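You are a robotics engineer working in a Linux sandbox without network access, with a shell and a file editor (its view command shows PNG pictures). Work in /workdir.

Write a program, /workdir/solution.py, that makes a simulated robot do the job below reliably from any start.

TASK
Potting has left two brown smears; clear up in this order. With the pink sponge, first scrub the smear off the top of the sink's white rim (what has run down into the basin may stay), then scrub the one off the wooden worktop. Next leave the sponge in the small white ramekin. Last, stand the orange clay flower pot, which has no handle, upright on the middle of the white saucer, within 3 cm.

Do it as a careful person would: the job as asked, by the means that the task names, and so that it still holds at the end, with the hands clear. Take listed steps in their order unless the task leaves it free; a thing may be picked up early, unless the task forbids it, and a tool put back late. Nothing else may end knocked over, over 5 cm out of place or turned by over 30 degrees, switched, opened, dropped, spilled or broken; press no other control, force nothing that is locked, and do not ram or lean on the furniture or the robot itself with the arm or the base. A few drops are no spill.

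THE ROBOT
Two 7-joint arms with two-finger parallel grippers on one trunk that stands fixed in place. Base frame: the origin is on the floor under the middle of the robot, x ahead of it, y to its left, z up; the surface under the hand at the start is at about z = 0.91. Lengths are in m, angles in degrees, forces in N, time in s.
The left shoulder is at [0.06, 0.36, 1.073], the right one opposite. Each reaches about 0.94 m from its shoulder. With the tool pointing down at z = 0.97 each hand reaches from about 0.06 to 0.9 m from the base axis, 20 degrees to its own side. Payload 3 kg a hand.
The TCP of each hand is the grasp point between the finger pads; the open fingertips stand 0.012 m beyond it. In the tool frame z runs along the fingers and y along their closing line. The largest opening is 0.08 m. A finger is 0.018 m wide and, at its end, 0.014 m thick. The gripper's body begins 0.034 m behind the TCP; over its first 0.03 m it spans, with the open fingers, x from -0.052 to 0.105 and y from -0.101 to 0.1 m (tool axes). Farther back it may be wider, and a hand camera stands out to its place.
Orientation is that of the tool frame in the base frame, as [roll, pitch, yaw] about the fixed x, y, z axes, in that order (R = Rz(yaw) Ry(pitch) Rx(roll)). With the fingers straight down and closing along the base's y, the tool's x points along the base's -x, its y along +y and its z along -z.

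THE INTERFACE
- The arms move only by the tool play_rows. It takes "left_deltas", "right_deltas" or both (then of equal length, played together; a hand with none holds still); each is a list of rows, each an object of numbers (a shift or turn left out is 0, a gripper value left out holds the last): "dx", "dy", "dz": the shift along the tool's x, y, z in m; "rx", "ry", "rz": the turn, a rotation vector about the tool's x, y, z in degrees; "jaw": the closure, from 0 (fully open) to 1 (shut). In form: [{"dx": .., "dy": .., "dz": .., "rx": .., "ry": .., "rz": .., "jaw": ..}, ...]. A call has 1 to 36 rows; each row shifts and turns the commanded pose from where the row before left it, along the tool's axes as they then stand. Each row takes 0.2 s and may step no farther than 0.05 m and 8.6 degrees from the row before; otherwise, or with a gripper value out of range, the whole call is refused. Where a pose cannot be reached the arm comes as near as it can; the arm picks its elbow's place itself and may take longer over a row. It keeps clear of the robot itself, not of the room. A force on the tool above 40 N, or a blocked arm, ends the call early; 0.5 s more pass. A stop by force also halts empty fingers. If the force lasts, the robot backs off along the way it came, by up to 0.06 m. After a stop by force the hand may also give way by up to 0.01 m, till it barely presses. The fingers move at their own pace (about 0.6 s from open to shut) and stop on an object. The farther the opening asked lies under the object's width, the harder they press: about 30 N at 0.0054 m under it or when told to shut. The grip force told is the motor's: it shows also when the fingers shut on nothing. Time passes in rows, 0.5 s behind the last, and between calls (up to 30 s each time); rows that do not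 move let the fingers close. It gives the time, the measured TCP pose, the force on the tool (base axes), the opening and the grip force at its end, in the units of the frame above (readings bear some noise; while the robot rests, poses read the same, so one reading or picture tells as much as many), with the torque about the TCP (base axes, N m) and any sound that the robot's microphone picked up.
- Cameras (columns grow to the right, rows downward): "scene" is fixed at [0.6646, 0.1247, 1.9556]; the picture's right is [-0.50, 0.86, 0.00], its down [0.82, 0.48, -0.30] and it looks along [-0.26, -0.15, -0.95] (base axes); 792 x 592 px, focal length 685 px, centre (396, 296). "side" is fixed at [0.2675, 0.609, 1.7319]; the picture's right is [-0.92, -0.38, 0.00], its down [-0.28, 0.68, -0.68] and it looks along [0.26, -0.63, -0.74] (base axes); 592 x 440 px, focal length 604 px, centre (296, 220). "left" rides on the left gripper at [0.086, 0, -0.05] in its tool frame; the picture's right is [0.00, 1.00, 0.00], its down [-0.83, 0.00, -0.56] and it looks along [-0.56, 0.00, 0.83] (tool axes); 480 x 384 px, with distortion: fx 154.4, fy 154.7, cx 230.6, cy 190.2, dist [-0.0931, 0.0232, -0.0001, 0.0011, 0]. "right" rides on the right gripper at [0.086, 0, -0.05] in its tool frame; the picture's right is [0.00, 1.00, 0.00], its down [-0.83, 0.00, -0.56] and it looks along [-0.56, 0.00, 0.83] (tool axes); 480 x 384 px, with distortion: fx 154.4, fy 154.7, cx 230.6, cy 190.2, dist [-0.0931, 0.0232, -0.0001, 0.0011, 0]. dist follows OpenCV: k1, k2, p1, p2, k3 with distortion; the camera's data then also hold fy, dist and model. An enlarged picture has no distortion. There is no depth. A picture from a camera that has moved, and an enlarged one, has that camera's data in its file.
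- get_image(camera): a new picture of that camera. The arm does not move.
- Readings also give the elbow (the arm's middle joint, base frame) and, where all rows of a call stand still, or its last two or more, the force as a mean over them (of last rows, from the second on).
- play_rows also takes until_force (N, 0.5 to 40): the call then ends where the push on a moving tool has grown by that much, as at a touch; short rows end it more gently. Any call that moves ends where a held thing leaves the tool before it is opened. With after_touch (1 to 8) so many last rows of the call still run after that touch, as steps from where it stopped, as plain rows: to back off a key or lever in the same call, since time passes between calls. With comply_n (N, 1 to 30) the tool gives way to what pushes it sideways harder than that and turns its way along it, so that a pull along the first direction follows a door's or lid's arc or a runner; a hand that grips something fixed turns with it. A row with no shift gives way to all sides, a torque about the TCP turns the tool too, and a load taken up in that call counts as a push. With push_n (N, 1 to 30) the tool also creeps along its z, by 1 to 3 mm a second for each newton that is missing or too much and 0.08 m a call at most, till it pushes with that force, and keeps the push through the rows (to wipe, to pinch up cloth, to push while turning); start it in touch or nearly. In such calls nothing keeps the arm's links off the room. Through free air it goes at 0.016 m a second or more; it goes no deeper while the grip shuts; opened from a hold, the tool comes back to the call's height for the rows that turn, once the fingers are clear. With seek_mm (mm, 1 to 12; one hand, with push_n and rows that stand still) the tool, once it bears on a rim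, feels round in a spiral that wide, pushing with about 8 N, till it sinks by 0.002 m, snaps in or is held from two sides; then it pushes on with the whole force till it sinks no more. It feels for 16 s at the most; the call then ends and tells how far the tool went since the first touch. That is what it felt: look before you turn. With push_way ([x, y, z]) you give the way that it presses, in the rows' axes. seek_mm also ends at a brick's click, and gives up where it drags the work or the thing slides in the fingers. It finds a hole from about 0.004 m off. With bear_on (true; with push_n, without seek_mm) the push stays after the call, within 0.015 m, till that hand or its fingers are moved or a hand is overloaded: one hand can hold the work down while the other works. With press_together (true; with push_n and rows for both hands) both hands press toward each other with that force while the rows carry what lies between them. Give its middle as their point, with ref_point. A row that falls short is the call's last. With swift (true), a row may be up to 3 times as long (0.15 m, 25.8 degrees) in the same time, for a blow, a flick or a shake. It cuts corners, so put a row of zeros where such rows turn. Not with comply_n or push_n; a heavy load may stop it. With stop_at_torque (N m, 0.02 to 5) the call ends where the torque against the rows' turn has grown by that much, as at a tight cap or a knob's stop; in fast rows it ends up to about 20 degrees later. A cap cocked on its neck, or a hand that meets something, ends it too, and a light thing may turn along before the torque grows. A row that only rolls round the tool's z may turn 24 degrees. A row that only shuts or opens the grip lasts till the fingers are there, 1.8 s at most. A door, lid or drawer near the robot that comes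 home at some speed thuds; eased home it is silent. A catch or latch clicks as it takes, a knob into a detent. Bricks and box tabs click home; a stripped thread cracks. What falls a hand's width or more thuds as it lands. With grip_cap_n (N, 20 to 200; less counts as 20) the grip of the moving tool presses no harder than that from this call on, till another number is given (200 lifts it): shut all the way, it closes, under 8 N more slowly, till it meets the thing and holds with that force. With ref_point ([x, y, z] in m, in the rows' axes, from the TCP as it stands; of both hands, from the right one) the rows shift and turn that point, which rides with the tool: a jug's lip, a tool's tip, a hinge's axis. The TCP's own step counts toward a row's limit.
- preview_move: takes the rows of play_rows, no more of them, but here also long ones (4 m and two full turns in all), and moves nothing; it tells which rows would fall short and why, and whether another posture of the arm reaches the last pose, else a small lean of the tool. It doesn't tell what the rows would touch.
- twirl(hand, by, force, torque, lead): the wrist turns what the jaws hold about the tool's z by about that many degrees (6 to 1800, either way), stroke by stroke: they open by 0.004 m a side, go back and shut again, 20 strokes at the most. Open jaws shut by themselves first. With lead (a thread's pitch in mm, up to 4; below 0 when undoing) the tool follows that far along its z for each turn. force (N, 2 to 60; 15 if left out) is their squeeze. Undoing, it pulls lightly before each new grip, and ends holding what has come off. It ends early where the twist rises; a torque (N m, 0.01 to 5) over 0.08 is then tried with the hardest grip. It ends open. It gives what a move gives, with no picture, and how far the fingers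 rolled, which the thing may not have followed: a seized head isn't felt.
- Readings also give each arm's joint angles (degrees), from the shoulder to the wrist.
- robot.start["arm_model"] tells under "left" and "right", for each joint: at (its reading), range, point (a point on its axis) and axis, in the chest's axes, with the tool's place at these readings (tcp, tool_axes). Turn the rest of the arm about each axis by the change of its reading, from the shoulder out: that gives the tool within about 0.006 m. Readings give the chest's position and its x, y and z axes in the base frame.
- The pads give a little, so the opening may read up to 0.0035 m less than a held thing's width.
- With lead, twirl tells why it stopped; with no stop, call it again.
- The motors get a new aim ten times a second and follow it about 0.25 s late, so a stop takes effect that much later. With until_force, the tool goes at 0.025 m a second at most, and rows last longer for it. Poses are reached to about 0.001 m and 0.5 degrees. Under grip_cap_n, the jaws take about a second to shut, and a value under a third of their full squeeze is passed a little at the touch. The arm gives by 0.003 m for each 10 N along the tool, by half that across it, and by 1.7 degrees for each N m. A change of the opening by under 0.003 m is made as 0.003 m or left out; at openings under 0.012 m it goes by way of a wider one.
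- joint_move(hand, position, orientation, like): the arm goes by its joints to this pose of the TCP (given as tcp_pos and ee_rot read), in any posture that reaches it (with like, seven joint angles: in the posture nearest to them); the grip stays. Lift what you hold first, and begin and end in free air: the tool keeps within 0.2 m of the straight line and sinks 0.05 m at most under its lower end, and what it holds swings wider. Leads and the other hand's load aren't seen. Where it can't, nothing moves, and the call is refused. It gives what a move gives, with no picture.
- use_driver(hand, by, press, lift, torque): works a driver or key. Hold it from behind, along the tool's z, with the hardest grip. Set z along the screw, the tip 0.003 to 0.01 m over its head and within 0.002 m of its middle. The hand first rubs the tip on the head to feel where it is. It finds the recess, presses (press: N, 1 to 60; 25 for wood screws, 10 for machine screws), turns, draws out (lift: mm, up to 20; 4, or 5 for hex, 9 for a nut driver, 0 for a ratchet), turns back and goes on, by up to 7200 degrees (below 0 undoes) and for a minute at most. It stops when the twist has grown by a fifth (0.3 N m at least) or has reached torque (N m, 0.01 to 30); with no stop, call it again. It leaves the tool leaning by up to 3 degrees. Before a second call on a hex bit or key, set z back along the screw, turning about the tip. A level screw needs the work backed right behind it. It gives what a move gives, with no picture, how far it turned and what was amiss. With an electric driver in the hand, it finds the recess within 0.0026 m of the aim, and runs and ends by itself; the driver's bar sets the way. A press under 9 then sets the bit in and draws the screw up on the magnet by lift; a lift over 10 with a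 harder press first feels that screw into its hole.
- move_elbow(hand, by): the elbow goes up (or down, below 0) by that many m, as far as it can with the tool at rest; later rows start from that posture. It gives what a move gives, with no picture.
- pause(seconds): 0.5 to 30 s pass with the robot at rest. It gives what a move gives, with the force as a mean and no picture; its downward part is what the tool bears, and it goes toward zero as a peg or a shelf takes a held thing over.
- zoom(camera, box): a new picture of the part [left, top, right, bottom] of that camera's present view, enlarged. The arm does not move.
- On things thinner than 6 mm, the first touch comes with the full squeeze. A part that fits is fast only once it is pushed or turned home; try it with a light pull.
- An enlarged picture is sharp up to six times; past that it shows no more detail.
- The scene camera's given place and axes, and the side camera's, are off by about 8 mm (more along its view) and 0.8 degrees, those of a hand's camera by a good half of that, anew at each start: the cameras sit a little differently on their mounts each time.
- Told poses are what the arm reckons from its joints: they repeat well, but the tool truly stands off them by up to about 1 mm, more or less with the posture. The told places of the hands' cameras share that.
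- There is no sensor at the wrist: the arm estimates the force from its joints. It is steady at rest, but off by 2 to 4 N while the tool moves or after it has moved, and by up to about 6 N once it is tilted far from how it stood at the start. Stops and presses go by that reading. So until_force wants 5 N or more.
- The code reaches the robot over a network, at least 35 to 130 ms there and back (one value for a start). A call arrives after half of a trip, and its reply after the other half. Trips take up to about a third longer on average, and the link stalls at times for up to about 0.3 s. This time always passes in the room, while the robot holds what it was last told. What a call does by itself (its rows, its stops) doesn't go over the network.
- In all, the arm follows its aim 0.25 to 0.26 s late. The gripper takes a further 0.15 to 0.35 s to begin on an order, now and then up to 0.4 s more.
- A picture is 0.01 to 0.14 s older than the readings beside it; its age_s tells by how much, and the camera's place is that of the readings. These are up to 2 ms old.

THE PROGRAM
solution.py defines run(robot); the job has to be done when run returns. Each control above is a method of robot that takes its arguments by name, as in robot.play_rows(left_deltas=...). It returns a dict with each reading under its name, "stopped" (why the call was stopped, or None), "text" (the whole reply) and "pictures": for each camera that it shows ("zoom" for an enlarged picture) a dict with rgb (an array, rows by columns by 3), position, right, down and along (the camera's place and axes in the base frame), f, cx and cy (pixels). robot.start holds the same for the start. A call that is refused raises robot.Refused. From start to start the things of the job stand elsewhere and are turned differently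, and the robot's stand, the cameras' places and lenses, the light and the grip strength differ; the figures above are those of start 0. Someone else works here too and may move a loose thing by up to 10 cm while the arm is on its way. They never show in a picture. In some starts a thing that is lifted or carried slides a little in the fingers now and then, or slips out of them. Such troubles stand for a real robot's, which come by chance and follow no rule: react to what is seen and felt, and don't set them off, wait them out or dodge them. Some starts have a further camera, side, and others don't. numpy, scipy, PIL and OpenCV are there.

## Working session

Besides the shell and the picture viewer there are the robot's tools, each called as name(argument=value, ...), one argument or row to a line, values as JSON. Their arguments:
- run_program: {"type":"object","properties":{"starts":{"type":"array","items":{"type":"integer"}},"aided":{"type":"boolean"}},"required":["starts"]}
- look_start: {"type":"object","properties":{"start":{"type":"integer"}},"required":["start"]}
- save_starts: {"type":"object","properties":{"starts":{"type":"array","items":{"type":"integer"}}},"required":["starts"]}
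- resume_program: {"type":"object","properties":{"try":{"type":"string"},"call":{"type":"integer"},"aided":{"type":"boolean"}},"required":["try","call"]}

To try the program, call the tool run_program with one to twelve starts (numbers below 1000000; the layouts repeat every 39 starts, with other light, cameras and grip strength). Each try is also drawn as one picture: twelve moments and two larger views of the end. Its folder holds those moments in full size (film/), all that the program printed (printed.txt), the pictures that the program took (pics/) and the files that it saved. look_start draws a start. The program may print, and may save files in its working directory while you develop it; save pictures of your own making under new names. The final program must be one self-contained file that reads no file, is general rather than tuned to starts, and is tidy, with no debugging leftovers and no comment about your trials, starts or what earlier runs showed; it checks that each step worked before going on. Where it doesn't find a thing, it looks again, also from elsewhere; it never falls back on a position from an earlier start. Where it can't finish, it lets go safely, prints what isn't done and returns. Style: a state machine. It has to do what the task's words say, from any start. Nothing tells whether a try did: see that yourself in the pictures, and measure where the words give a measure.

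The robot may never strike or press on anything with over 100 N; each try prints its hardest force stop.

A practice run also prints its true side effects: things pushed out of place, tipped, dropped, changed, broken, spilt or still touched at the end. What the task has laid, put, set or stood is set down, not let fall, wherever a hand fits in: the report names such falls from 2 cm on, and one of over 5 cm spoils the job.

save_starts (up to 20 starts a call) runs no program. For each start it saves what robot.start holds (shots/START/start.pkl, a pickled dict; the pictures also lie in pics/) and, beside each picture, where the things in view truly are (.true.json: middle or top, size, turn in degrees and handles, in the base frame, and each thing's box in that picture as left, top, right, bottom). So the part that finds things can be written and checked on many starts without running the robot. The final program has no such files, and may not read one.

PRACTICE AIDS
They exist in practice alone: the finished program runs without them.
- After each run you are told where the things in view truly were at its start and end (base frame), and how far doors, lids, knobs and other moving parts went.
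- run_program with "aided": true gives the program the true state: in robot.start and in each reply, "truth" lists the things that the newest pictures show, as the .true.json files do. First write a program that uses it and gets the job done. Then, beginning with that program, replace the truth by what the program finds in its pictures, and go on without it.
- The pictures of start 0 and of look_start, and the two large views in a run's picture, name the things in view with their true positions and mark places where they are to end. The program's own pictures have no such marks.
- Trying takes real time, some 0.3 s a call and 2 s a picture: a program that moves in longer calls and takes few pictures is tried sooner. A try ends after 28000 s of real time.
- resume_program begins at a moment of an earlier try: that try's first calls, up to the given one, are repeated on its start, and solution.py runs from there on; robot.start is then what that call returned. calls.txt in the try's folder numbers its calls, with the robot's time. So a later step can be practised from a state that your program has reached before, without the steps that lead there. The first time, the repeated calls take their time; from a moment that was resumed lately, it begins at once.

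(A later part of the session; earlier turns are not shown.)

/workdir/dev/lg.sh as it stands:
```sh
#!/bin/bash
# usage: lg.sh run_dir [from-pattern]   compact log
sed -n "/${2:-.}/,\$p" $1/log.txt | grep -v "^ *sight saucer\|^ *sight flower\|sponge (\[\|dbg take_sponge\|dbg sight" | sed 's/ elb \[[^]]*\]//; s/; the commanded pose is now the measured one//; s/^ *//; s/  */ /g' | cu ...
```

run_program(
  starts=[2,4,11,15,16,19,20,36,38,0],
  aided=true,
)

```text
start 2: the program ran to its end; ended at 226 s after 185 calls; force stops 0; side effects: none; picture: runs/019_start2/film.png
truly, at the start (base frame, m): pink sponge middle [0.38, -0.02, 0.923]; ramekin middle [0.456, -0.063, 0.933], turned 177.0 degrees; flower pot middle [0.48, -0.17, 0.95], turned -90.0 degrees; saucer middle [0.694, -0.041, 0.92], turned -168.0 degrees; kettle lid middle [0.605, -0.337, 1.125], turned to -0.0 degrees (shut 0.0, open 82.0); kettle middle [0.595, -0.363, 1.024], turned -110.0 degrees; kettle plug middle [0.821, -0.45, 1.114], turned -90.0 degrees; kettle switch middle [0.496, -0.352, 0.948], turned to 0.0 degrees (shut 0.0, open 14.0); kettle socket switch middle [0.829, -0.476, 1.149], turned to 9.0 degrees (shut -9.0, open 9.0); kettle base middle [0.606, -0.333, 0.921], turned -110.0 degrees; kettle cord middle [0.787, -0.431, 0.963]; sugar canister lid middle [0.74, -0.61, 1.055], turned -90.0 degrees; tap spout middle [0.712, 0.345, 1.175], turned to 0.0 degrees (shut -50.0, open 50.0); red mug middle [0.356, -0.398, 0.956], turned -70.0 degrees; long spoon middle [0.36, -0.28, 0.913], turned -82.0 degrees; sugar canister middle [0.74, -0.61, 0.975], turned -90.0 degrees
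truly, at the end (base frame, m): pink sponge middle [0.455, -0.064, 0.934]; ramekin middle [0.454, -0.064, 0.933], turned 177.0 degrees; flower pot middle [0.697, -0.044, 0.959], turned -90.0 degrees; saucer middle [0.697, -0.043, 0.92], turned -175.0 degrees; kettle lid middle [0.605, -0.337, 1.125], turned to -0.0 degrees (shut 0.0, open 82.0); long spoon middle [0.36, -0.28, 0.913], turned -82.0 degrees; kettle switch middle [0.496, -0.352, 0.948], turned to 0.0 degrees (shut 0.0, open 14.0); red mug middle [0.356, -0.398, 0.956], turned -70.0 degrees; kettle middle [0.595, -0.363, 1.024], turned -110.0 degrees; kettle base middle [0.606, -0.333, 0.921], turned -110.0 degrees; tap spout middle [0.712, 0.345, 1.175], turned to 0.0 degrees (shut -50.0, open 50.0)
truly, parts that move: kettle lid turns from 0 (shut) to 82 (open) degrees: -0 at the start, -0 to -0 on the way, -0 at the end; kettle switch turns from 0 (shut) to 14 (open) degrees: 0 at the start, 0 to 0 on the way, 0 at the end; kettle socket switch turns from -9 (shut) to 9 (open) degrees: 9 at the start, 9 to 9 on the way, 9 at the end; tap spout turns from -50 (shut) to 50 (open) degrees: 0 at the start, 0 to 0 on the way, 0 at the end; salad spinner lid turns from 0 (shut) to 100 (open) degrees: -0 at the start, -0 to -0 on the way, -0 at the end; cold tap turns from 0 (shut) to 90 (open) degrees: 0 at the start, 0 to 0 on the way, 0 at the end
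done ['POT', 'RIM', 'SPONGE', 'WORKTOP'] visits {'TAKE_SPONGE': 2, 'FIND_POT': 2, 'TAKE_POT': 3, 'STAND_POT': 2, 'RECOVER': 2} cpu 8

start 4: the program ran to its end; ended at 208 s after 184 calls; force stops 0; side effects: none; picture: runs/019_start4/film.png
truly, at the start (base frame, m): pink sponge middle [0.38, -0.02, 0.923]; ramekin middle [0.485, -0.049, 0.933], turned -164.0 degrees; flower pot middle [0.422, -0.165, 0.95], turned 84.0 degrees; saucer middle [0.691, -0.086, 0.92], turned -96.0 degrees; kettle lid middle [0.605, -0.337, 1.125], turned to -0.0 degrees (shut 0.0, open 82.0); tap spout middle [0.712, 0.345, 1.175], turned to 0.0 degrees (shut -50.0, open 50.0); kettle middle [0.595, -0.363, 1.024], turned -110.0 degrees; kettle switch middle [0.496, -0.352, 0.948], turned to 0.0 degrees (shut 0.0, open 14.0); red mug middle [0.356, -0.397, 0.956], turned -70.0 degrees; cold tap middle [0.78, 0.274, 0.97], turned to 0.0 degrees (shut 0.0, open 90.0); vinegar cruet middle [0.913, 0.22, 1.085], turned -90.0 degrees; long spoon middle [0.36, -0.28, 0.913], turned -82.0 degrees; sink plug middle [0.78, 0.12, 0.947], turned -90.0 degrees; fox planter middle [0.893, 0.087, 1.068], turned -90.0 degrees; kettle base middle [0.606, -0.333, 0.921], turned -110.0 degrees; salad spinner lid middle [0.389, -0.64, 1.051], turned to -0.0 degrees (shut 0.0, open 100.0)
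truly, at the end (base frame, m): pink sponge middle [0.485, -0.051, 0.934]; ramekin middle [0.486, -0.05, 0.933], turned -165.0 degrees; flower pot middle [0.7, -0.089, 0.959], turned 98.0 degrees; saucer middle [0.699, -0.089, 0.92], turned -108.0 degrees; kettle lid middle [0.605, -0.337, 1.125], turned to -0.0 degrees (shut 0.0, open 82.0); long spoon middle [0.36, -0.28, 0.913], turned -82.0 degrees; kettle switch middle [0.496, -0.352, 0.948], turned to 0.0 degrees (shut 0.0, open 14.0); red mug middle [0.356, -0.397, 0.956], turned -70.0 degrees; kettle middle [0.595, -0.363, 1.024], turned -110.0 degrees; kettle base middle [0.606, -0.333, 0.921], turned -110.0 degrees; tap spout middle [0.712, 0.345, 1.175], turned to 0.0 degrees (shut -50.0, open 50.0)
truly, parts that move: kettle lid turns from 0 (shut) to 82 (open) degrees: -0 at the start, -0 to -0 on the way, -0 at the end; tap spout turns from -50 (shut) to 50 (open) degrees: 0 at the start, 0 to 0 on the way, 0 at the end; kettle switch turns from 0 (shut) to 14 (open) degrees: 0 at the start, 0 to 0 on the way, 0 at the end; cold tap turns from 0 (shut) to 90 (open) degrees: 0 at the start, 0 to 0 on the way, 0 at the end; salad spinner lid turns from 0 (shut) to 100 (open) degrees: -0 at the start, -0 to -0 on the way, -0 at the end; kettle socket switch turns from -9 (shut) to 9 (open) degrees: 9 at the start, 9 to 9 on the way, 9 at the end; salad spinner basket turns from 0 (shut) to 360 (open) degrees: -0 at the start, -0 to -0 on the way, -0 at the end
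done ['POT', 'RIM', 'SPONGE', 'WORKTOP'] visits {'FIND_POT': 2, 'TAKE_POT': 3, 'STAND_POT': 5, 'RECOVER': 4} cpu 9

start 11: the program ran to its end; ended at 273 s after 200 calls; force stops 0; side effects: flower pot was dropped, not set down; flower pot was let fall 4 cm into its place; picture: runs/019_start11/film.png
truly, at the start (base frame, m): pink sponge middle [0.43, -0.02, 0.923]; ramekin middle [0.521, -0.052, 0.933], turned -172.0 degrees; flower pot middle [0.53, -0.17, 0.95], turned -90.0 degrees; saucer middle [0.75, -0.118, 0.92], turned 74.0 degrees; kettle lid middle [0.655, -0.337, 1.125], turned to -0.0 degrees (shut 0.0, open 82.0); kettle middle [0.645, -0.363, 1.024], turned -110.0 degrees; kettle switch middle [0.546, -0.352, 0.948], turned to 0.0 degrees (shut 0.0, open 14.0); kettle plug middle [0.871, -0.45, 1.114], turned -90.0 degrees; kettle socket switch middle [0.879, -0.476, 1.149], turned to 9.0 degrees (shut -9.0, open 9.0); kettle base middle [0.656, -0.333, 0.921], turned -110.0 degrees; tap spout middle [0.762, 0.345, 1.175], turned to 0.0 degrees (shut -50.0, open 50.0); red mug middle [0.406, -0.398, 0.956], turned -70.0 degrees; kettle cord middle [0.837, -0.431, 0.963]; long spoon middle [0.41, -0.28, 0.913], turned -82.0 degrees; sugar canister lid middle [0.79, -0.61, 1.055], turned -90.0 degrees; salad spinner lid middle [0.438, -0.64, 1.051], turned to -0.0 degrees (shut 0.0, open 100.0)
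truly, at the end (base frame, m): pink sponge middle [0.595, -0.087, 0.933]; ramekin middle [0.595, -0.087, 0.933], turned -174.0 degrees; flower pot middle [0.661, -0.136, 0.965], turned -94.0 degrees; saucer middle [0.749, -0.12, 0.92], turned 72.0 degrees; kettle lid middle [0.655, -0.337, 1.125], turned to -0.0 degrees (shut 0.0, open 82.0); long spoon middle [0.41, -0.28, 0.913], turned -82.0 degrees; red mug middle [0.406, -0.398, 0.956], turned -70.0 degrees; kettle switch middle [0.546, -0.352, 0.948], turned to 0.0 degrees (shut 0.0, open 14.0); kettle middle [0.645, -0.363, 1.024], turned -110.0 degrees; kettle base middle [0.656, -0.333, 0.921], turned -110.0 degrees
truly, parts that move: kettle lid turns from 0 (shut) to 82 (open) degrees: -0 at the start, -0 to -0 on the way, -0 at the end; kettle switch turns from 0 (shut) to 14 (open) degrees: 0 at the start, 0 to 0 on the way, 0 at the end; kettle socket switch turns from -9 (shut) to 9 (open) degrees: 9 at the start, 9 to 9 on the way, 9 at the end; tap spout turns from -50 (shut) to 50 (open) degrees: 0 at the start, 0 to 0 on the way, 0 at the end; salad spinner lid turns from 0 (shut) to 100 (open) degrees: -0 at the start, -0 to -0 on the way, -0 at the end; cold tap turns from 0 (shut) to 90 (open) degrees: 0 at the start, 0 to 0 on the way, 0 at the end
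done ['RIM', 'SPONGE', 'WORKTOP'] visits {'TAKE_SPONGE': 3, 'RECOVER': 4, 'FIND_AGAIN': 2, 'FIND_POT': 3, 'TAKE_POT': 9} cpu 9

start 15: the program ran to its end; ended at 216 s after 187 calls; force stops 0; side effects: none; picture: runs/019_start15/film.png
truly, at the start (base frame, m): pink sponge middle [0.38, -0.07, 0.923]; ramekin middle [0.598, -0.088, 0.933], turned -111.0 degrees; flower pot middle [0.412, -0.243, 0.95], turned -172.0 degrees; saucer middle [0.766, -0.111, 0.92], turned -55.0 degrees; tap spout middle [0.712, 0.295, 1.175], turned to 0.0 degrees (shut -50.0, open 50.0); kettle lid middle [0.605, -0.387, 1.125], turned to -0.0 degrees (shut 0.0, open 82.0); cold tap middle [0.78, 0.224, 0.97], turned to 0.0 degrees (shut 0.0, open 90.0); kettle middle [0.595, -0.413, 1.024], turned -110.0 degrees; kettle switch middle [0.496, -0.402, 0.948], turned to 0.0 degrees (shut 0.0, open 14.0); red mug middle [0.356, -0.448, 0.956], turned -70.0 degrees; sink plug middle [0.78, 0.07, 0.947], turned -90.0 degrees; long spoon middle [0.36, -0.33, 0.913], turned -82.0 degrees; fox planter middle [0.893, 0.037, 1.068], turned -90.0 degrees; vinegar cruet middle [0.913, 0.17, 1.085], turned -90.0 degrees; hot tap middle [0.78, 0.366, 0.97], turned to 0.0 degrees (shut 0.0, open 90.0); kettle base middle [0.606, -0.383, 0.921], turned -110.0 degrees
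truly, at the end (base frame, m): pink sponge middle [0.598, -0.087, 0.933]; ramekin middle [0.598, -0.086, 0.933], turned -112.0 degrees; flower pot middle [0.766, -0.11, 0.959], turned -155.0 degrees; saucer middle [0.767, -0.11, 0.92], turned -56.0 degrees; kettle lid middle [0.605, -0.387, 1.125], turned to -0.0 degrees (shut 0.0, open 82.0); long spoon middle [0.36, -0.33, 0.913], turned -82.0 degrees; kettle switch middle [0.496, -0.402, 0.948], turned to 0.0 degrees (shut 0.0, open 14.0); red mug middle [0.356, -0.448, 0.956], turned -70.0 degrees; kettle middle [0.595, -0.413, 1.024], turned -110.0 degrees; kettle base middle [0.606, -0.383, 0.921], turned -110.0 degrees; tap spout middle [0.712, 0.295, 1.175], turned to 0.0 degrees (shut -50.0, open 50.0)
truly, parts that move: tap spout turns from -50 (shut) to 50 (open) degrees: 0 at the start, 0 to 0 on the way, 0 at the end; kettle lid turns from 0 (shut) to 82 (open) degrees: -0 at the start, -0 to -0 on the way, -0 at the end; cold tap turns from 0 (shut) to 90 (open) degrees: 0 at the start, 0 to 0 on the way, 0 at the end; kettle switch turns from 0 (shut) to 14 (open) degrees: 0 at the start, 0 to 0 on the way, 0 at the end; hot tap turns from 0 (shut) to 90 (open) degrees: 0 at the start, 0 to 0 on the way, 0 at the end; salad spinner lid turns from 0 (shut) to 100 (open) degrees: -0 at the start, -0 to -0 on the way, -0 at the end; salad spinner basket turns from 0 (shut) to 360 (open) degrees: -0 at the start, -0 to -0 on the way, -0 at the end
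done ['POT', 'RIM', 'SPONGE', 'WORKTOP'] visits {'FIND_POT': 3, 'TAKE_POT': 5, 'STAND_POT': 3, 'RECOVER': 4} cpu 9

start 16: the program ran to its end; ended at 242 s after 187 calls; force stops 0; side effects: none; picture: runs/019_start16/film.png
truly, at the start (base frame, m): pink sponge middle [0.53, -0.07, 0.923]; ramekin middle [0.668, -0.051, 0.933], turned 147.0 degrees; flower pot middle [0.648, -0.194, 0.95], turned -167.0 degrees; saucer middle [0.83, -0.096, 0.92], turned -156.0 degrees; kettle lid middle [0.755, -0.387, 1.125], turned to -0.0 degrees (shut 0.0, open 82.0); long spoon middle [0.51, -0.33, 0.913], turned -82.0 degrees; kettle switch middle [0.646, -0.402, 0.948], turned to 0.0 degrees (shut 0.0, open 14.0); red mug middle [0.506, -0.447, 0.956], turned -70.0 degrees; kettle middle [0.745, -0.413, 1.024], turned -110.0 degrees; kettle base middle [0.756, -0.383, 0.921], turned -110.0 degrees; salad spinner lid middle [0.539, -0.69, 1.051], turned to -0.0 degrees (shut 0.0, open 100.0); tap spout middle [0.862, 0.295, 1.175], turned to 0.0 degrees (shut -50.0, open 50.0)
truly, at the end (base frame, m): pink sponge middle [0.668, -0.049, 0.934]; ramekin middle [0.668, -0.049, 0.933], turned 146.0 degrees; flower pot middle [0.83, -0.095, 0.959], turned -163.0 degrees; saucer middle [0.83, -0.096, 0.92], turned -156.0 degrees; long spoon middle [0.51, -0.33, 0.913], turned -82.0 degrees; red mug middle [0.506, -0.447, 0.956], turned -70.0 degrees; kettle lid middle [0.755, -0.387, 1.125], turned to -0.0 degrees (shut 0.0, open 82.0); kettle switch middle [0.646, -0.402, 0.948], turned to 0.0 degrees (shut 0.0, open 14.0)
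truly, parts that move: kettle lid turns from 0 (shut) to 82 (open) degrees: -0 at the start, -0 to -0 on the way, -0 at the end; kettle switch turns from 0 (shut) to 14 (open) degrees: 0 at the start, 0 to 0 on the way, 0 at the end; salad spinner lid turns from 0 (shut) to 100 (open) degrees: -0 at the start, -0 to -0 on the way, -0 at the end; tap spout turns from -50 (shut) to 50 (open) degrees: 0 at the start, 0 to 0 on the way, 0 at the end; cold tap turns from 0 (shut) to 90 (open) degrees: 0 at the start, 0 to 0 on the way, 0 at the end
done ['POT', 'RIM', 'SPONGE', 'WORKTOP'] visits {'TAKE_SPONGE': 3, 'SCRUB_RIM': 2, 'RECOVER': 4, 'STAND_POT': 3} cpu 9

start 19: the program ran to its end; ended at 216 s after 194 calls; force stops 0; side effects: none; picture: runs/019_start19/film.png
truly, at the start (base frame, m): pink sponge middle [0.38, -0.07, 0.923]; ramekin middle [0.521, -0.041, 0.933], turned 88.0 degrees; flower pot middle [0.495, -0.172, 0.95], turned 89.0 degrees; saucer middle [0.758, -0.082, 0.92], turned 118.0 degrees; kettle lid middle [0.605, -0.387, 1.125], turned to -0.0 degrees (shut 0.0, open 82.0); kettle middle [0.595, -0.413, 1.024], turned -110.0 degrees; kettle switch middle [0.496, -0.402, 0.948], turned to 0.0 degrees (shut 0.0, open 14.0); kettle plug middle [0.821, -0.5, 1.114], turned -90.0 degrees; kettle socket switch middle [0.829, -0.526, 1.149], turned to 9.0 degrees (shut -9.0, open 9.0); tap spout middle [0.712, 0.295, 1.175], turned to 0.0 degrees (shut -50.0, open 50.0); kettle base middle [0.606, -0.383, 0.921], turned -110.0 degrees; red mug middle [0.356, -0.447, 0.956], turned -70.0 degrees; kettle cord middle [0.787, -0.481, 0.963]; sugar canister lid middle [0.74, -0.66, 1.055], turned -90.0 degrees; salad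 spinner lid middle [0.389, -0.69, 1.051], turned to -0.0 degrees (shut 0.0, open 100.0); long spoon middle [0.36, -0.33, 0.913], turned -82.0 degrees
truly, at the end (base frame, m): pink sponge middle [0.522, -0.04, 0.933]; ramekin middle [0.521, -0.04, 0.933], turned 88.0 degrees; flower pot middle [0.758, -0.081, 0.959], turned 59.0 degrees; saucer middle [0.758, -0.082, 0.92], turned 118.0 degrees; kettle lid middle [0.605, -0.387, 1.125], turned to -0.0 degrees (shut 0.0, open 82.0); long spoon middle [0.36, -0.33, 0.913], turned -82.0 degrees; kettle switch middle [0.496, -0.402, 0.948], turned to 0.0 degrees (shut 0.0, open 14.0); red mug middle [0.356, -0.447, 0.956], turned -70.0 degrees; kettle middle [0.595, -0.413, 1.024], turned -110.0 degrees; kettle base middle [0.606, -0.383, 0.921], turned -110.0 degrees; tap spout middle [0.712, 0.295, 1.175], turned to 0.0 degrees (shut -50.0, open 50.0)
truly, parts that move: kettle lid turns from 0 (shut) to 82 (open) degrees: -0 at the start, -0 to -0 on the way, -0 at the end; kettle switch turns from 0 (shut) to 14 (open) degrees: 0 at the start, 0 to 0 on the way, 0 at the end; kettle socket switch turns from -9 (shut) to 9 (open) degrees: 9 at the start, 9 to 9 on the way, 9 at the end; tap spout turns from -50 (shut) to 50 (open) degrees: 0 at the start, 0 to 0 on the way, 0 at the end; salad spinner lid turns from 0 (shut) to 100 (open) degrees: -0 at the start, -0 to -0 on the way, -0 at the end; cold tap turns from 0 (shut) to 90 (open) degrees: 0 at the start, 0 to 0 on the way, 0 at the end; hot tap turns from 0 (shut) to 90 (open) degrees: 0 at the start, 0 to 0 on the way, 0 at the end
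done ['POT', 'RIM', 'SPONGE', 'WORKTOP'] visits {'STAND_POT': 5, 'RECOVER': 8, 'FIND_AGAIN': 5} cpu 9

start 20: the program ran to its end; ended at 276 s after 208 calls; force stops 0; side effects: none; picture: runs/019_start20/film.png
truly, at the start (base frame, m): pink sponge middle [0.38, -0.07, 0.923]; ramekin middle [0.466, -0.065, 0.933], turned 174.0 degrees; flower pot middle [0.439, -0.202, 0.95], turned -9.0 degrees; saucer middle [0.71, -0.094, 0.92], turned 158.0 degrees; kettle lid middle [0.605, -0.387, 1.125], turned to -0.0 degrees (shut 0.0, open 82.0); kettle switch middle [0.496, -0.402, 0.948], turned to 0.0 degrees (shut 0.0, open 14.0); kettle middle [0.595, -0.413, 1.024], turned -110.0 degrees; long spoon middle [0.36, -0.33, 0.913], turned -82.0 degrees; red mug middle [0.356, -0.447, 0.956], turned -70.0 degrees; tap spout middle [0.712, 0.295, 1.175], turned to 0.0 degrees (shut -50.0, open 50.0); kettle base middle [0.606, -0.383, 0.921], turned -110.0 degrees; sink plug middle [0.78, 0.07, 0.947], turned -90.0 degrees; fox planter middle [0.893, 0.037, 1.068], turned -90.0 degrees; cold tap middle [0.78, 0.224, 0.97], turned to 0.0 degrees (shut 0.0, open 90.0); salad spinner lid middle [0.389, -0.69, 1.051], turned to -0.0 degrees (shut 0.0, open 100.0); kettle plug middle [0.821, -0.5, 1.114], turned -90.0 degrees
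truly, at the end (base frame, m): pink sponge middle [0.467, -0.066, 0.933]; ramekin middle [0.467, -0.065, 0.933], turned 173.0 degrees; flower pot middle [0.709, -0.093, 0.959], turned -2.0 degrees; saucer middle [0.71, -0.094, 0.92], turned 158.0 degrees; kettle lid middle [0.605, -0.387, 1.125], turned to -0.0 degrees (shut 0.0, open 82.0); long spoon middle [0.36, -0.33, 0.913], turned -82.0 degrees; kettle switch middle [0.496, -0.402, 0.948], turned to 0.0 degrees (shut 0.0, open 14.0); red mug middle [0.356, -0.447, 0.956], turned -70.0 degrees; kettle middle [0.595, -0.413, 1.024], turned -110.0 degrees; kettle base middle [0.606, -0.383, 0.921], turned -110.0 degrees; tap spout middle [0.712, 0.295, 1.175], turned to 0.0 degrees (shut -50.0, open 50.0)
truly, parts that move: kettle lid turns from 0 (shut) to 82 (open) degrees: -0 at the start, -0 to -0 on the way, -0 at the end; kettle switch turns from 0 (shut) to 14 (open) degrees: 0 at the start, 0 to 0 on the way, 0 at the end; tap spout turns from -50 (shut) to 50 (open) degrees: 0 at the start, 0 to 0 on the way, 0 at the end; cold tap turns from 0 (shut) to 90 (open) degrees: 0 at the start, 0 to 0 on the way, 0 at the end; salad spinner lid turns from 0 (shut) to 100 (open) degrees: -0 at the start, -0 to -0 on the way, -0 at the end; kettle socket switch turns from -9 (shut) to 9 (open) degrees: 9 at the start, 9 to 9 on the way, 9 at the end
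done ['POT', 'RIM', 'SPONGE', 'WORKTOP'] visits {'TAKE_SPONGE': 5, 'LAY_SPONGE_DOWN': 2, 'LEAVE_SPONGE': 2, 'RECOVER': 2} cpu 10

start 36: the program ran to its end; ended at 226 s after 190 calls; force stops 0; side effects: none; picture: runs/019_start36/film.png
truly, at the start (base frame, m): pink sponge middle [0.38, -0.02, 0.923]; ramekin middle [0.483, 0.008, 0.933], turned 75.0 degrees; flower pot middle [0.513, -0.105, 0.95], turned 179.0 degrees; saucer middle [0.751, -0.059, 0.92], turned -28.0 degrees; kettle lid middle [0.605, -0.337, 1.125], turned to -0.0 degrees (shut 0.0, open 82.0); kettle middle [0.595, -0.363, 1.024], turned -110.0 degrees; kettle switch middle [0.496, -0.352, 0.948], turned to 0.0 degrees (shut 0.0, open 14.0); kettle plug middle [0.821, -0.45, 1.114], turned -90.0 degrees; kettle base middle [0.606, -0.333, 0.921], turned -110.0 degrees; kettle socket switch middle [0.829, -0.476, 1.149], turned to 9.0 degrees (shut -9.0, open 9.0); tap spout middle [0.712, 0.345, 1.175], turned to 0.0 degrees (shut -50.0, open 50.0); red mug middle [0.356, -0.398, 0.956], turned -70.0 degrees; long spoon middle [0.36, -0.28, 0.913], turned -82.0 degrees; kettle cord middle [0.787, -0.431, 0.963]; sugar canister lid middle [0.74, -0.61, 1.055], turned -90.0 degrees; salad spinner lid middle [0.388, -0.64, 1.051], turned to -0.0 degrees (shut 0.0, open 100.0)
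truly, at the end (base frame, m): pink sponge middle [0.483, 0.007, 0.934]; ramekin middle [0.483, 0.008, 0.933], turned 75.0 degrees; flower pot middle [0.75, -0.059, 0.959], turned 179.0 degrees; saucer middle [0.751, -0.059, 0.92], turned -28.0 degrees; kettle lid middle [0.605, -0.337, 1.125], turned to -0.0 degrees (shut 0.0, open 82.0); long spoon middle [0.36, -0.28, 0.913], turned -82.0 degrees; kettle switch middle [0.496, -0.352, 0.948], turned to 0.0 degrees (shut 0.0, open 14.0); red mug middle [0.356, -0.398, 0.956], turned -70.0 degrees; kettle middle [0.595, -0.363, 1.024], turned -110.0 degrees; kettle base middle [0.606, -0.333, 0.921], turned -110.0 degrees; tap spout middle [0.712, 0.345, 1.175], turned to 0.0 degrees (shut -50.0, open 50.0)
truly, parts that move: kettle lid turns from 0 (shut) to 82 (open) degrees: -0 at the start, -0 to -0 on the way, -0 at the end; kettle switch turns from 0 (shut) to 14 (open) degrees: 0 at the start, 0 to 0 on the way, 0 at the end; kettle socket switch turns from -9 (shut) to 9 (open) degrees: 9 at the start, 9 to 9 on the way, 9 at the end; tap spout turns from -50 (shut) to 50 (open) degrees: 0 at the start, 0 to 0 on the way, 0 at the end; salad spinner lid turns from 0 (shut) to 100 (open) degrees: -0 at the start, -0 to -0 on the way, -0 at the end; cold tap turns from 0 (shut) to 90 (open) degrees: 0 at the start, 0 to 0 on the way, 0 at the end
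done ['POT', 'RIM', 'SPONGE', 'WORKTOP'] visits {'TAKE_SPONGE': 4, 'LEAVE_SPONGE': 2, 'RECOVER': 3} cpu 10

start 38: the program ran to its end; ended at 203 s after 151 calls; force stops 0; side effects: none; picture: runs/019_start38/film.png
truly, at the start (base frame, m): pink sponge middle [0.43, -0.07, 0.923]; ramekin middle [0.58, -0.044, 0.933], turned -139.0 degrees; flower pot middle [0.567, -0.179, 0.95], turned -60.0 degrees; saucer middle [0.772, -0.074, 0.92], turned 73.0 degrees; tap spout middle [0.762, 0.295, 1.175], turned to 0.0 degrees (shut -50.0, open 50.0); kettle lid middle [0.655, -0.387, 1.125], turned to -0.0 degrees (shut 0.0, open 82.0); long spoon middle [0.41, -0.33, 0.913], turned -82.0 degrees; kettle switch middle [0.546, -0.402, 0.948], turned to 0.0 degrees (shut 0.0, open 14.0); kettle middle [0.645, -0.413, 1.024], turned -110.0 degrees; red mug middle [0.406, -0.448, 0.956], turned -70.0 degrees; cold tap middle [0.83, 0.224, 0.97], turned to 0.0 degrees (shut 0.0, open 90.0); sink plug middle [0.83, 0.07, 0.947], turned -90.0 degrees; kettle base middle [0.656, -0.383, 0.921], turned -110.0 degrees; fox planter middle [0.943, 0.037, 1.068], turned -90.0 degrees; vinegar cruet middle [0.963, 0.17, 1.085], turned -90.0 degrees; hot tap middle [0.83, 0.366, 0.97], turned to 0.0 degrees (shut 0.0, open 90.0)
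truly, at the end (base frame, m): pink sponge middle [0.581, -0.043, 0.933]; ramekin middle [0.58, -0.042, 0.933], turned -139.0 degrees; flower pot middle [0.771, -0.073, 0.959], turned -50.0 degrees; saucer middle [0.772, -0.074, 0.92], turned 73.0 degrees; kettle lid middle [0.655, -0.387, 1.125], turned to -0.0 degrees (shut 0.0, open 82.0); long spoon middle [0.41, -0.33, 0.913], turned -82.0 degrees; red mug middle [0.406, -0.448, 0.956], turned -70.0 degrees; kettle switch middle [0.546, -0.402, 0.948], turned to 0.0 degrees (shut 0.0, open 14.0); kettle middle [0.645, -0.413, 1.024], turned -110.0 degrees; kettle base middle [0.656, -0.383, 0.921], turned -110.0 degrees
truly, parts that move: tap spout turns from -50 (shut) to 50 (open) degrees: 0 at the start, 0 to 0 on the way, 0 at the end; kettle lid turns from 0 (shut) to 82 (open) degrees: -0 at the start, -0 to -0 on the way, -0 at the end; kettle switch turns from 0 (shut) to 14 (open) degrees: 0 at the start, 0 to 0 on the way, 0 at the end; cold tap turns from 0 (shut) to 90 (open) degrees: 0 at the start, 0 to 0 on the way, 0 at the end; hot tap turns from 0 (shut) to 90 (open) degrees: 0 at the start, 0 to 0 on the way, 0 at the end
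done ['POT', 'RIM', 'SPONGE', 'WORKTOP'] visits {'TAKE_SPONGE': 2, 'LEAVE_SPONGE': 2} cpu 8

start 0: the program ran to its end; ended at 199 s after 161 calls; force stops 0; side effects: none; picture: runs/019_start0/film.png
truly, at the start (base frame, m): pink sponge middle [0.43, 0.03, 0.923]; ramekin middle [0.533, -0.02, 0.933], turned 178.0 degrees; flower pot middle [0.53, -0.12, 0.95], turned -90.0 degrees; saucer middle [0.765, -0.041, 0.92], turned 99.0 degrees; kettle lid middle [0.655, -0.287, 1.125], turned to -0.0 degrees (shut 0.0, open 82.0); kettle middle [0.645, -0.313, 1.024], turned -110.0 degrees; tap spout middle [0.762, 0.395, 1.175], turned to 0.0 degrees (shut -50.0, open 50.0); kettle switch middle [0.546, -0.302, 0.948], turned to 0.0 degrees (shut 0.0, open 14.0); kettle base middle [0.656, -0.283, 0.921], turned -110.0 degrees; red mug middle [0.406, -0.348, 0.956], turned -70.0 degrees; long spoon middle [0.41, -0.23, 0.913], turned -82.0 degrees; kettle plug middle [0.871, -0.4, 1.114], turned -90.0 degrees; kettle socket switch middle [0.879, -0.426, 1.149], turned to 9.0 degrees (shut -9.0, open 9.0); cold tap middle [0.83, 0.324, 0.97], turned to 0.0 degrees (shut 0.0, open 90.0); kettle cord middle [0.837, -0.381, 0.963]; salad spinner lid middle [0.438, -0.59, 1.051], turned to -0.0 degrees (shut 0.0, open 100.0)
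truly, at the end (base frame, m): pink sponge middle [0.623, 0.009, 0.934]; ramekin middle [0.623, 0.009, 0.933], turned 179.0 degrees; flower pot middle [0.764, -0.041, 0.959], turned -92.0 degrees; saucer middle [0.765, -0.041, 0.92], turned 99.0 degrees; kettle lid middle [0.655, -0.287, 1.125], turned to -0.0 degrees (shut 0.0, open 82.0); red mug middle [0.406, -0.348, 0.956], turned -70.0 degrees; long spoon middle [0.41, -0.23, 0.913], turned -82.0 degrees; kettle switch middle [0.546, -0.302, 0.948], turned to 0.0 degrees (shut 0.0, open 14.0); kettle middle [0.645, -0.313, 1.024], turned -110.0 degrees; kettle base middle [0.656, -0.283, 0.921], turned -110.0 degrees; salad spinner lid middle [0.438, -0.59, 1.051], turned to -0.0 degrees (shut 0.0, open 100.0)
truly, parts that move: kettle lid turns from 0 (shut) to 82 (open) degrees: -0 at the start, -0 to -0 on the way, -0 at the end; tap spout turns from -50 (shut) to 50 (open) degrees: 0 at the start, 0 to 0 on the way, 0 at the end; kettle switch turns from 0 (shut) to 14 (open) degrees: 0 at the start, 0 to 0 on the way, 0 at the end; kettle socket switch turns from -9 (shut) to 9 (open) degrees: 9 at the start, 9 to 9 on the way, 9 at the end; cold tap turns from 0 (shut) to 90 (open) degrees: 0 at the start, 0 to 0 on the way, 0 at the end; salad spinner lid turns from 0 (shut) to 100 (open) degrees: -0 at the start, -0 to -0 on the way, -0 at the end; salad spinner basket turns from 0 (shut) to 360 (open) degrees: -0 at the start, -0 to -0 on the way, -0 at the end
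done ['POT', 'RIM', 'SPONGE', 'WORKTOP'] visits {'TAKE_SPONGE': 3, 'RECOVER': 3, 'SCRUB_WORKTOP': 2} cpu 9
```

```bash
cd /workdir; dev/lg.sh runs/019_start11 FAULT | sed 's/np.float64//g; s/array//g' | cut -c1-180 | head -60
```

```text
FAULT drop [ 0.6748 -0.0971 1.05 20.1 22.1 ] 0.0 17.9
181.5 setback: stopped in row 2 (right hand): the held thing left the tool
181.5 RECOVER
pic 35 [0.675, -0.098, 1.06, 20.1, 22.1] op 0.0 gf 17.7 F [-1.4 0.9 -2.4] er pot[0.661, -0.136, 0.965] tilt 32
dbg check_load 0.22230308219178083
182.2 setback: the load has slipped out
182.2 RECOVER
183.7 FIND_AGAIN
pic 36 [0.752, -0.131, 1.059, 0.3, -0.1] op 0.0 gf 18.0 F [-0.6 1.6 -1.2] 
186.0 FIND_POT
pic 37 [0.753, -0.129, 1.06, 0.2, -0.2] op 0.036 gf 0.0 F [ 0.5 1.3 -0.9] 
189.1 TAKE_POT
pic 38 [0.661, -0.102, 1.033, -30.076, 22.3] op 0.036 gf 0.0 F [-0.6 1.5 0.4] 
dbg take_pot (([ 0.6779, -0.1324, 0.9298]), ([0.0383, 0.006 , 0.0198]), ([ 6.5748, -28.4209]), (0.6654122118786814))
193.1 TAKE_POT
pic 39 [0.631, -0.1, 1.042, 20.289, 51.001] op 0.036 gf 0.0 F [-2.3 2.7 -1.3] 
dbg take_pot (([ 0.6939, -0.1346, 0.9387]), ([ 0.0161, -0.0022, 0.0088]), ([ 5.4339, -43.4408]), (0.9872903168018167))
198.0 TAKE_POT
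pic 40 [0.63, -0.103, 1.032, 30.057, 62.401] op 0.036 gf 0.1 F [-2.5 0.9 -1.8] 
dbg take_pot (([ 0.6849, -0.1308, 0.9326]), ([-0.009 , 0.0038, -0.006 ]), ([ 10.1803, -32.9488]), (0.7033542931637675))
211.3 TAKE_POT
pic 41 [0.634, -0.102, 1.043, 20.017, 56.3] op 0.036 gf 0.0 F [-1.2 0.4 0.5] 
dbg take_pot (([ 0.692 , -0.1359, 0.936 ]), ([ 0.0071, -0.0051, 0.0033]), ([ 5.4084, -41.3635]), (1.0126766559391165))
222.9 TAKE_POT
pic 42 [0.63, -0.105, 1.032, 29.874, 60.7] op 0.036 gf 0.3 F [-1.9 -0.4 -1.7] 
dbg take_pot (([ 0.6852, -0.1297, 0.9341]), ([-0.0068, 0.0062, -0.0019]), ([ 10.9018, -33.7427]), (0.6352741147429396))
236.1 TAKE_POT
pic 43 [0.633, -0.102, 1.045, 20.162, 57.701] op 0.036 gf 0.0 F [-1.7 0.4 -1.2] 
dbg take_pot (([ 0.6924, -0.1367, 0.936 ]), ([ 0.0072, -0.007 , 0.0019]), ([ 4.7079, -41.6948]), (1.0771047102099236))
247.6 TAKE_POT
pic 44 [0.629, -0.105, 1.032, 29.639, 60.3] op 0.036 gf 0.1 F [-0.6 -0.9 -0.3] 
dbg take_pot (([ 0.6915, -0.1355, 0.9354]), ([-0.0009, 0.0012, -0.0006]), ([ 5.4924, -39.6338]), (1.2216488184819567))
pic 45 [0.629, -0.105, 1.008, 30.139, 60.3] op 0.036 gf 0.0 F [-1.6 0.1 -1.2] 
dbg take_pot (([ 0.6813, -0.1297, 0.9299]), ([-0.0111, 0.007 , -0.006 ]), ([ 7.2396, -34.6672]), (1.0337230688524792))
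262.4 setback: the pot is no longer where it was
262.4 RECOVER
264.0 FIND_POT
pic 46 [0.697, -0.106, 1.06, 30.1, -0.2] op 0.036 gf 0.1 F [-0.7 2.2 0.2] 
268.5 giving up at TAKE_POT
272.9 done: scrub the smear off the sink's rim
272.9 done: scrub the smear off the worktop
272.9 done: leave the sponge in the ramekin
272.9 NOT DONE: stand the flower pot on the saucer
```

```bash
cd /workdir; dev/lg.sh runs/019_start19 FAULT | sed 's/np.float64//g; s/array//g' | grep -v "check_load\|note_hang" | cut -c1-150 | head -60; for s in 4 15 16; do echo == $s; grep "setback" runs/019_start$s/log.txt | cut -c1-120; done
```

```text
FAULT belief {'what': 'belief', 'state': 'STAND_POT', 'kind': 'saucer', 'by': [-0.07, 0.05], 'done': True}
pic 25 [0.524, -0.122, 1.0, 19.8, 21.6] op 0.0037 gf 21.8 F [-0.2 2.1 -0.3] er pot[0.536, -0.159, 0.968] tilt 3
pic 26 [0.579, -0.111, 1.002, 19.8, 21.6] op 0.0037 gf 21.9 F [ 1.3 1.4 -0.1] er pot[0.591, -0.146, 0.971] tilt 3
pic 27 [0.616, -0.068, 1.019, 19.8, 21.6] op 0.0037 gf 22.0 F [-0.2 1.6 -2.3] er pot[0.628, -0.103, 0.988] tilt 3
pic 28 [0.646, -0.034, 1.021, 20.288, 22.001] op 0.0037 gf 22.3 F [ 0.6 1.2 -1.6] er pot[0.659, -0.069, 0.989] tilt 3
pic 29 [0.675, 0.001, 1.019, 19.811, 21.701] op 0.0037 gf 21.6 F [ 0.8 0.6 -0.6] er pot[0.687, -0.035, 0.988] tilt 3
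pic 30 [0.675, 0.001, 1.019, 19.811, 21.701] op 0.0037 gf 21.6 F [ 0.8 0.6 -0.6] 
dbg vacated ('saucer', 0.27)
159.0 setback: the saucer has left its place
159.0 RECOVER
pic 31 [0.675, 0.001, 1.03, 19.81, 21.601] op 0.0037 gf 21.9 F [-0.2 0.7 -1.3] er pot[0.687, -0.035, 0.999] tilt 3
160.3 FIND_AGAIN
pic 32 [0.699, -0.009, 1.03, 13.674, 15.2] op 0.0037 gf 22.5 F [-0.9 1.2 -0.1] er pot[0.705, -0.047, 0.998] tilt 7
pic 33 [0.729, -0.023, 1.028, 6.2, 6.6] op 0.0037 gf 22.1 F [-2. 0.9 -1. ] er pot[0.725, -0.061, 0.998] tilt 15
164.3 setback: the pot has slid in the fingers
164.3 RECOVER
pic 34 [0.73, -0.023, 1.038, 6.189, 6.6] op 0.0037 gf 22.0 F [-0.1 0.2 -0.4] er pot[0.725, -0.061, 1.008] tilt 15
165.3 FIND_AGAIN
pic 35 [0.742, -0.028, 1.034, 2.794, 3.3] op 0.0037 gf 21.8 F [ 0. 1.6 -1.1] er pot[0.733, -0.066, 1.004] tilt 19
pic 36 [0.754, -0.032, 1.028, 0.2, 0.1] op 0.0037 gf 21.9 F [-1.1 1.9 0. ] er pot[0.742, -0.07, 0.999] tilt 22
pic 37 [0.754, -0.032, 1.028, 0.2, 0.1] op 0.0037 gf 21.9 F [-1.1 1.9 0. ] 
pic 38 [0.742, -0.042, 1.045, -14.2, 0.1] op 0.0037 gf 22.4 F [-0.7 1.4 -1.3] er pot[0.721, -0.076, 1.016] tilt 22
170.8 setback: the pot has slid in the fingers
170.8 RECOVER
pic 39 [0.742, -0.042, 1.054, -14.1, 0.1] op 0.0037 gf 22.1 F [-0.6 1.3 -2.6] er pot[0.721, -0.075, 1.025] tilt 22
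171.8 FIND_AGAIN
pic 40 [0.734, -0.048, 1.048, -24.205, 3.1] op 0.0037 gf 21.5 F [ 0.5 1.5 -0.6] er pot[0.709, -0.078, 1.018] tilt 19
pic 41 [0.725, -0.054, 1.038, -36.84, 7.7] op 0.0037 gf 22.1 F [-0.4 2.7 -0.5] er pot[0.696, -0.079, 1.009] tilt 14
175.5 setback: the pot has slid in the fingers
175.5 RECOVER
pic 42 [0.725, -0.055, 1.048, -36.76, 7.6] op 0.0037 gf 22.2 F [-0.1 2.2 0.8] er pot[0.696, -0.08, 1.018] tilt 14
176.5 FIND_AGAIN
pic 43 [0.716, -0.06, 1.036, -48.42, 11.6] op 0.0037 gf 22.1 F [ 0.8 1.8 -1.1] er pot[0.684, -0.081, 1.004] tilt 10
pic 44 [0.708, -0.068, 1.022, -60.05, 14.6] op 0.0037 gf 21.8 F [-0.6 2.9 1.1] er pot[0.673, -0.083, 0.991] tilt 8
180.2 setback: the pot has slid in the fingers
180.2 RECOVER
pic 45 [0.708, -0.068, 1.032, -60.05, 14.6] op 0.0037 gf 21.7 F [-0.8 3.4 0.8] er pot[0.674, -0.083, 1.001] tilt 8
181.2 FIND_AGAIN
pic 46 [0.707, -0.068, 1.021, -59.948, 15.1] op 0.0037 gf 21.9 F [-0.3 2.2 0.2] er pot[0.673, -0.083, 0.99] tilt 7
pic 47 [0.707, -0.068, 1.021, -59.948, 15.1] op 0.0037 gf 21.9 F [-0.3 2.2 0.2] 
183.2 STAND_POT
pic 48 [0.721, -0.058, 1.021, -48.547, 15.3] op 0.0037 gf 22.1 F [-0.7 2. -1.4] er pot[0.69, -0.08, 0.989] tilt 7
185.5 setback: the pot has slid in the fingers
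185.5 RECOVER
pic 49 [0.721, -0.058, 1.032, -48.521, 15.2] op 0.0037 gf 22.1 F [-1.6 2.6 -1.1] er pot[0.69, -0.079, 1.0] tilt 7
186.5 STAND_POT
pic 50 [0.732, -0.056, 1.022, -39.752, 15.1] op 0.0037 gf 22.1 F [-1. 0.4 -0.1] er pot[0.705, -0.082, 0.991] tilt 7
pic 51 [0.747, -0.052, 1.021, -28.574, 15.2] op 0.0037 gf 22.3 F [ 0.7 1. -0.4] er pot[0.725, -0.083, 0.99] tilt 7
190.1 setback: the pot has slid in the fingers
190.1 RECOVER
pic 52 [0.746, -0.052, 1.031, -28.679, 15.2] op 0.0037 gf 22.3 F [0.1 2.3 0. ] er pot[0.725, -0.084, 1.0] tilt 7
dbg vacated ('saucer', 0.04)
191.1 STAND_POT
dbg vacated ('saucer', 0.04)
pic 53 [0.759, -0.05, 1.022, -18.574, 15.2] op 0.0037 gf 22.5 F [ 0.4 0.9 -1. ] er pot[0.743, -0.084, 0.991] tilt 7
pic 54 [0.771, -0.047, 1.023, -8.826, 15.0] op 0.0037 gf 21.8 F [ 0.8 1.5 -1. ] er pot[0.761, -0.083, 0.991] tilt 7
194.8 setback: the pot has slid in the fingers
194.8 RECOVER
pic 55 [0.771, -0.047, 1.032, -8.826, 15.0] op 0.0037 gf 22.2 F [ 1.2 1.3 -1.3] er pot[0.761, -0.084, 1.001] tilt 7
195.8 STAND_POT
== 4
 148.4   setback: stopped in row 3 (right hand): the held thing left the tool
 149.2   setback: the load has slipped out
 176.5   setback: the pot has slid in the fingers
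 178.9   setback: the pot has slid in the fingers
== 15
 156.8   setback: stopped in row 5 (right hand): the held thing left the tool
 157.5   setback: the load has slipped out
 168.9   setback: the pot is no longer where it was
 194.8   setback: the pot has slid in the fingers
== 16
  58.6   setback: stopped in row 18 (right hand): the held thing left the tool
  59.4   setback: the load has slipped out
 215.7   setback: the pot has slid in the fingers
 220.1   setback: the pot has slid in the fingers
```

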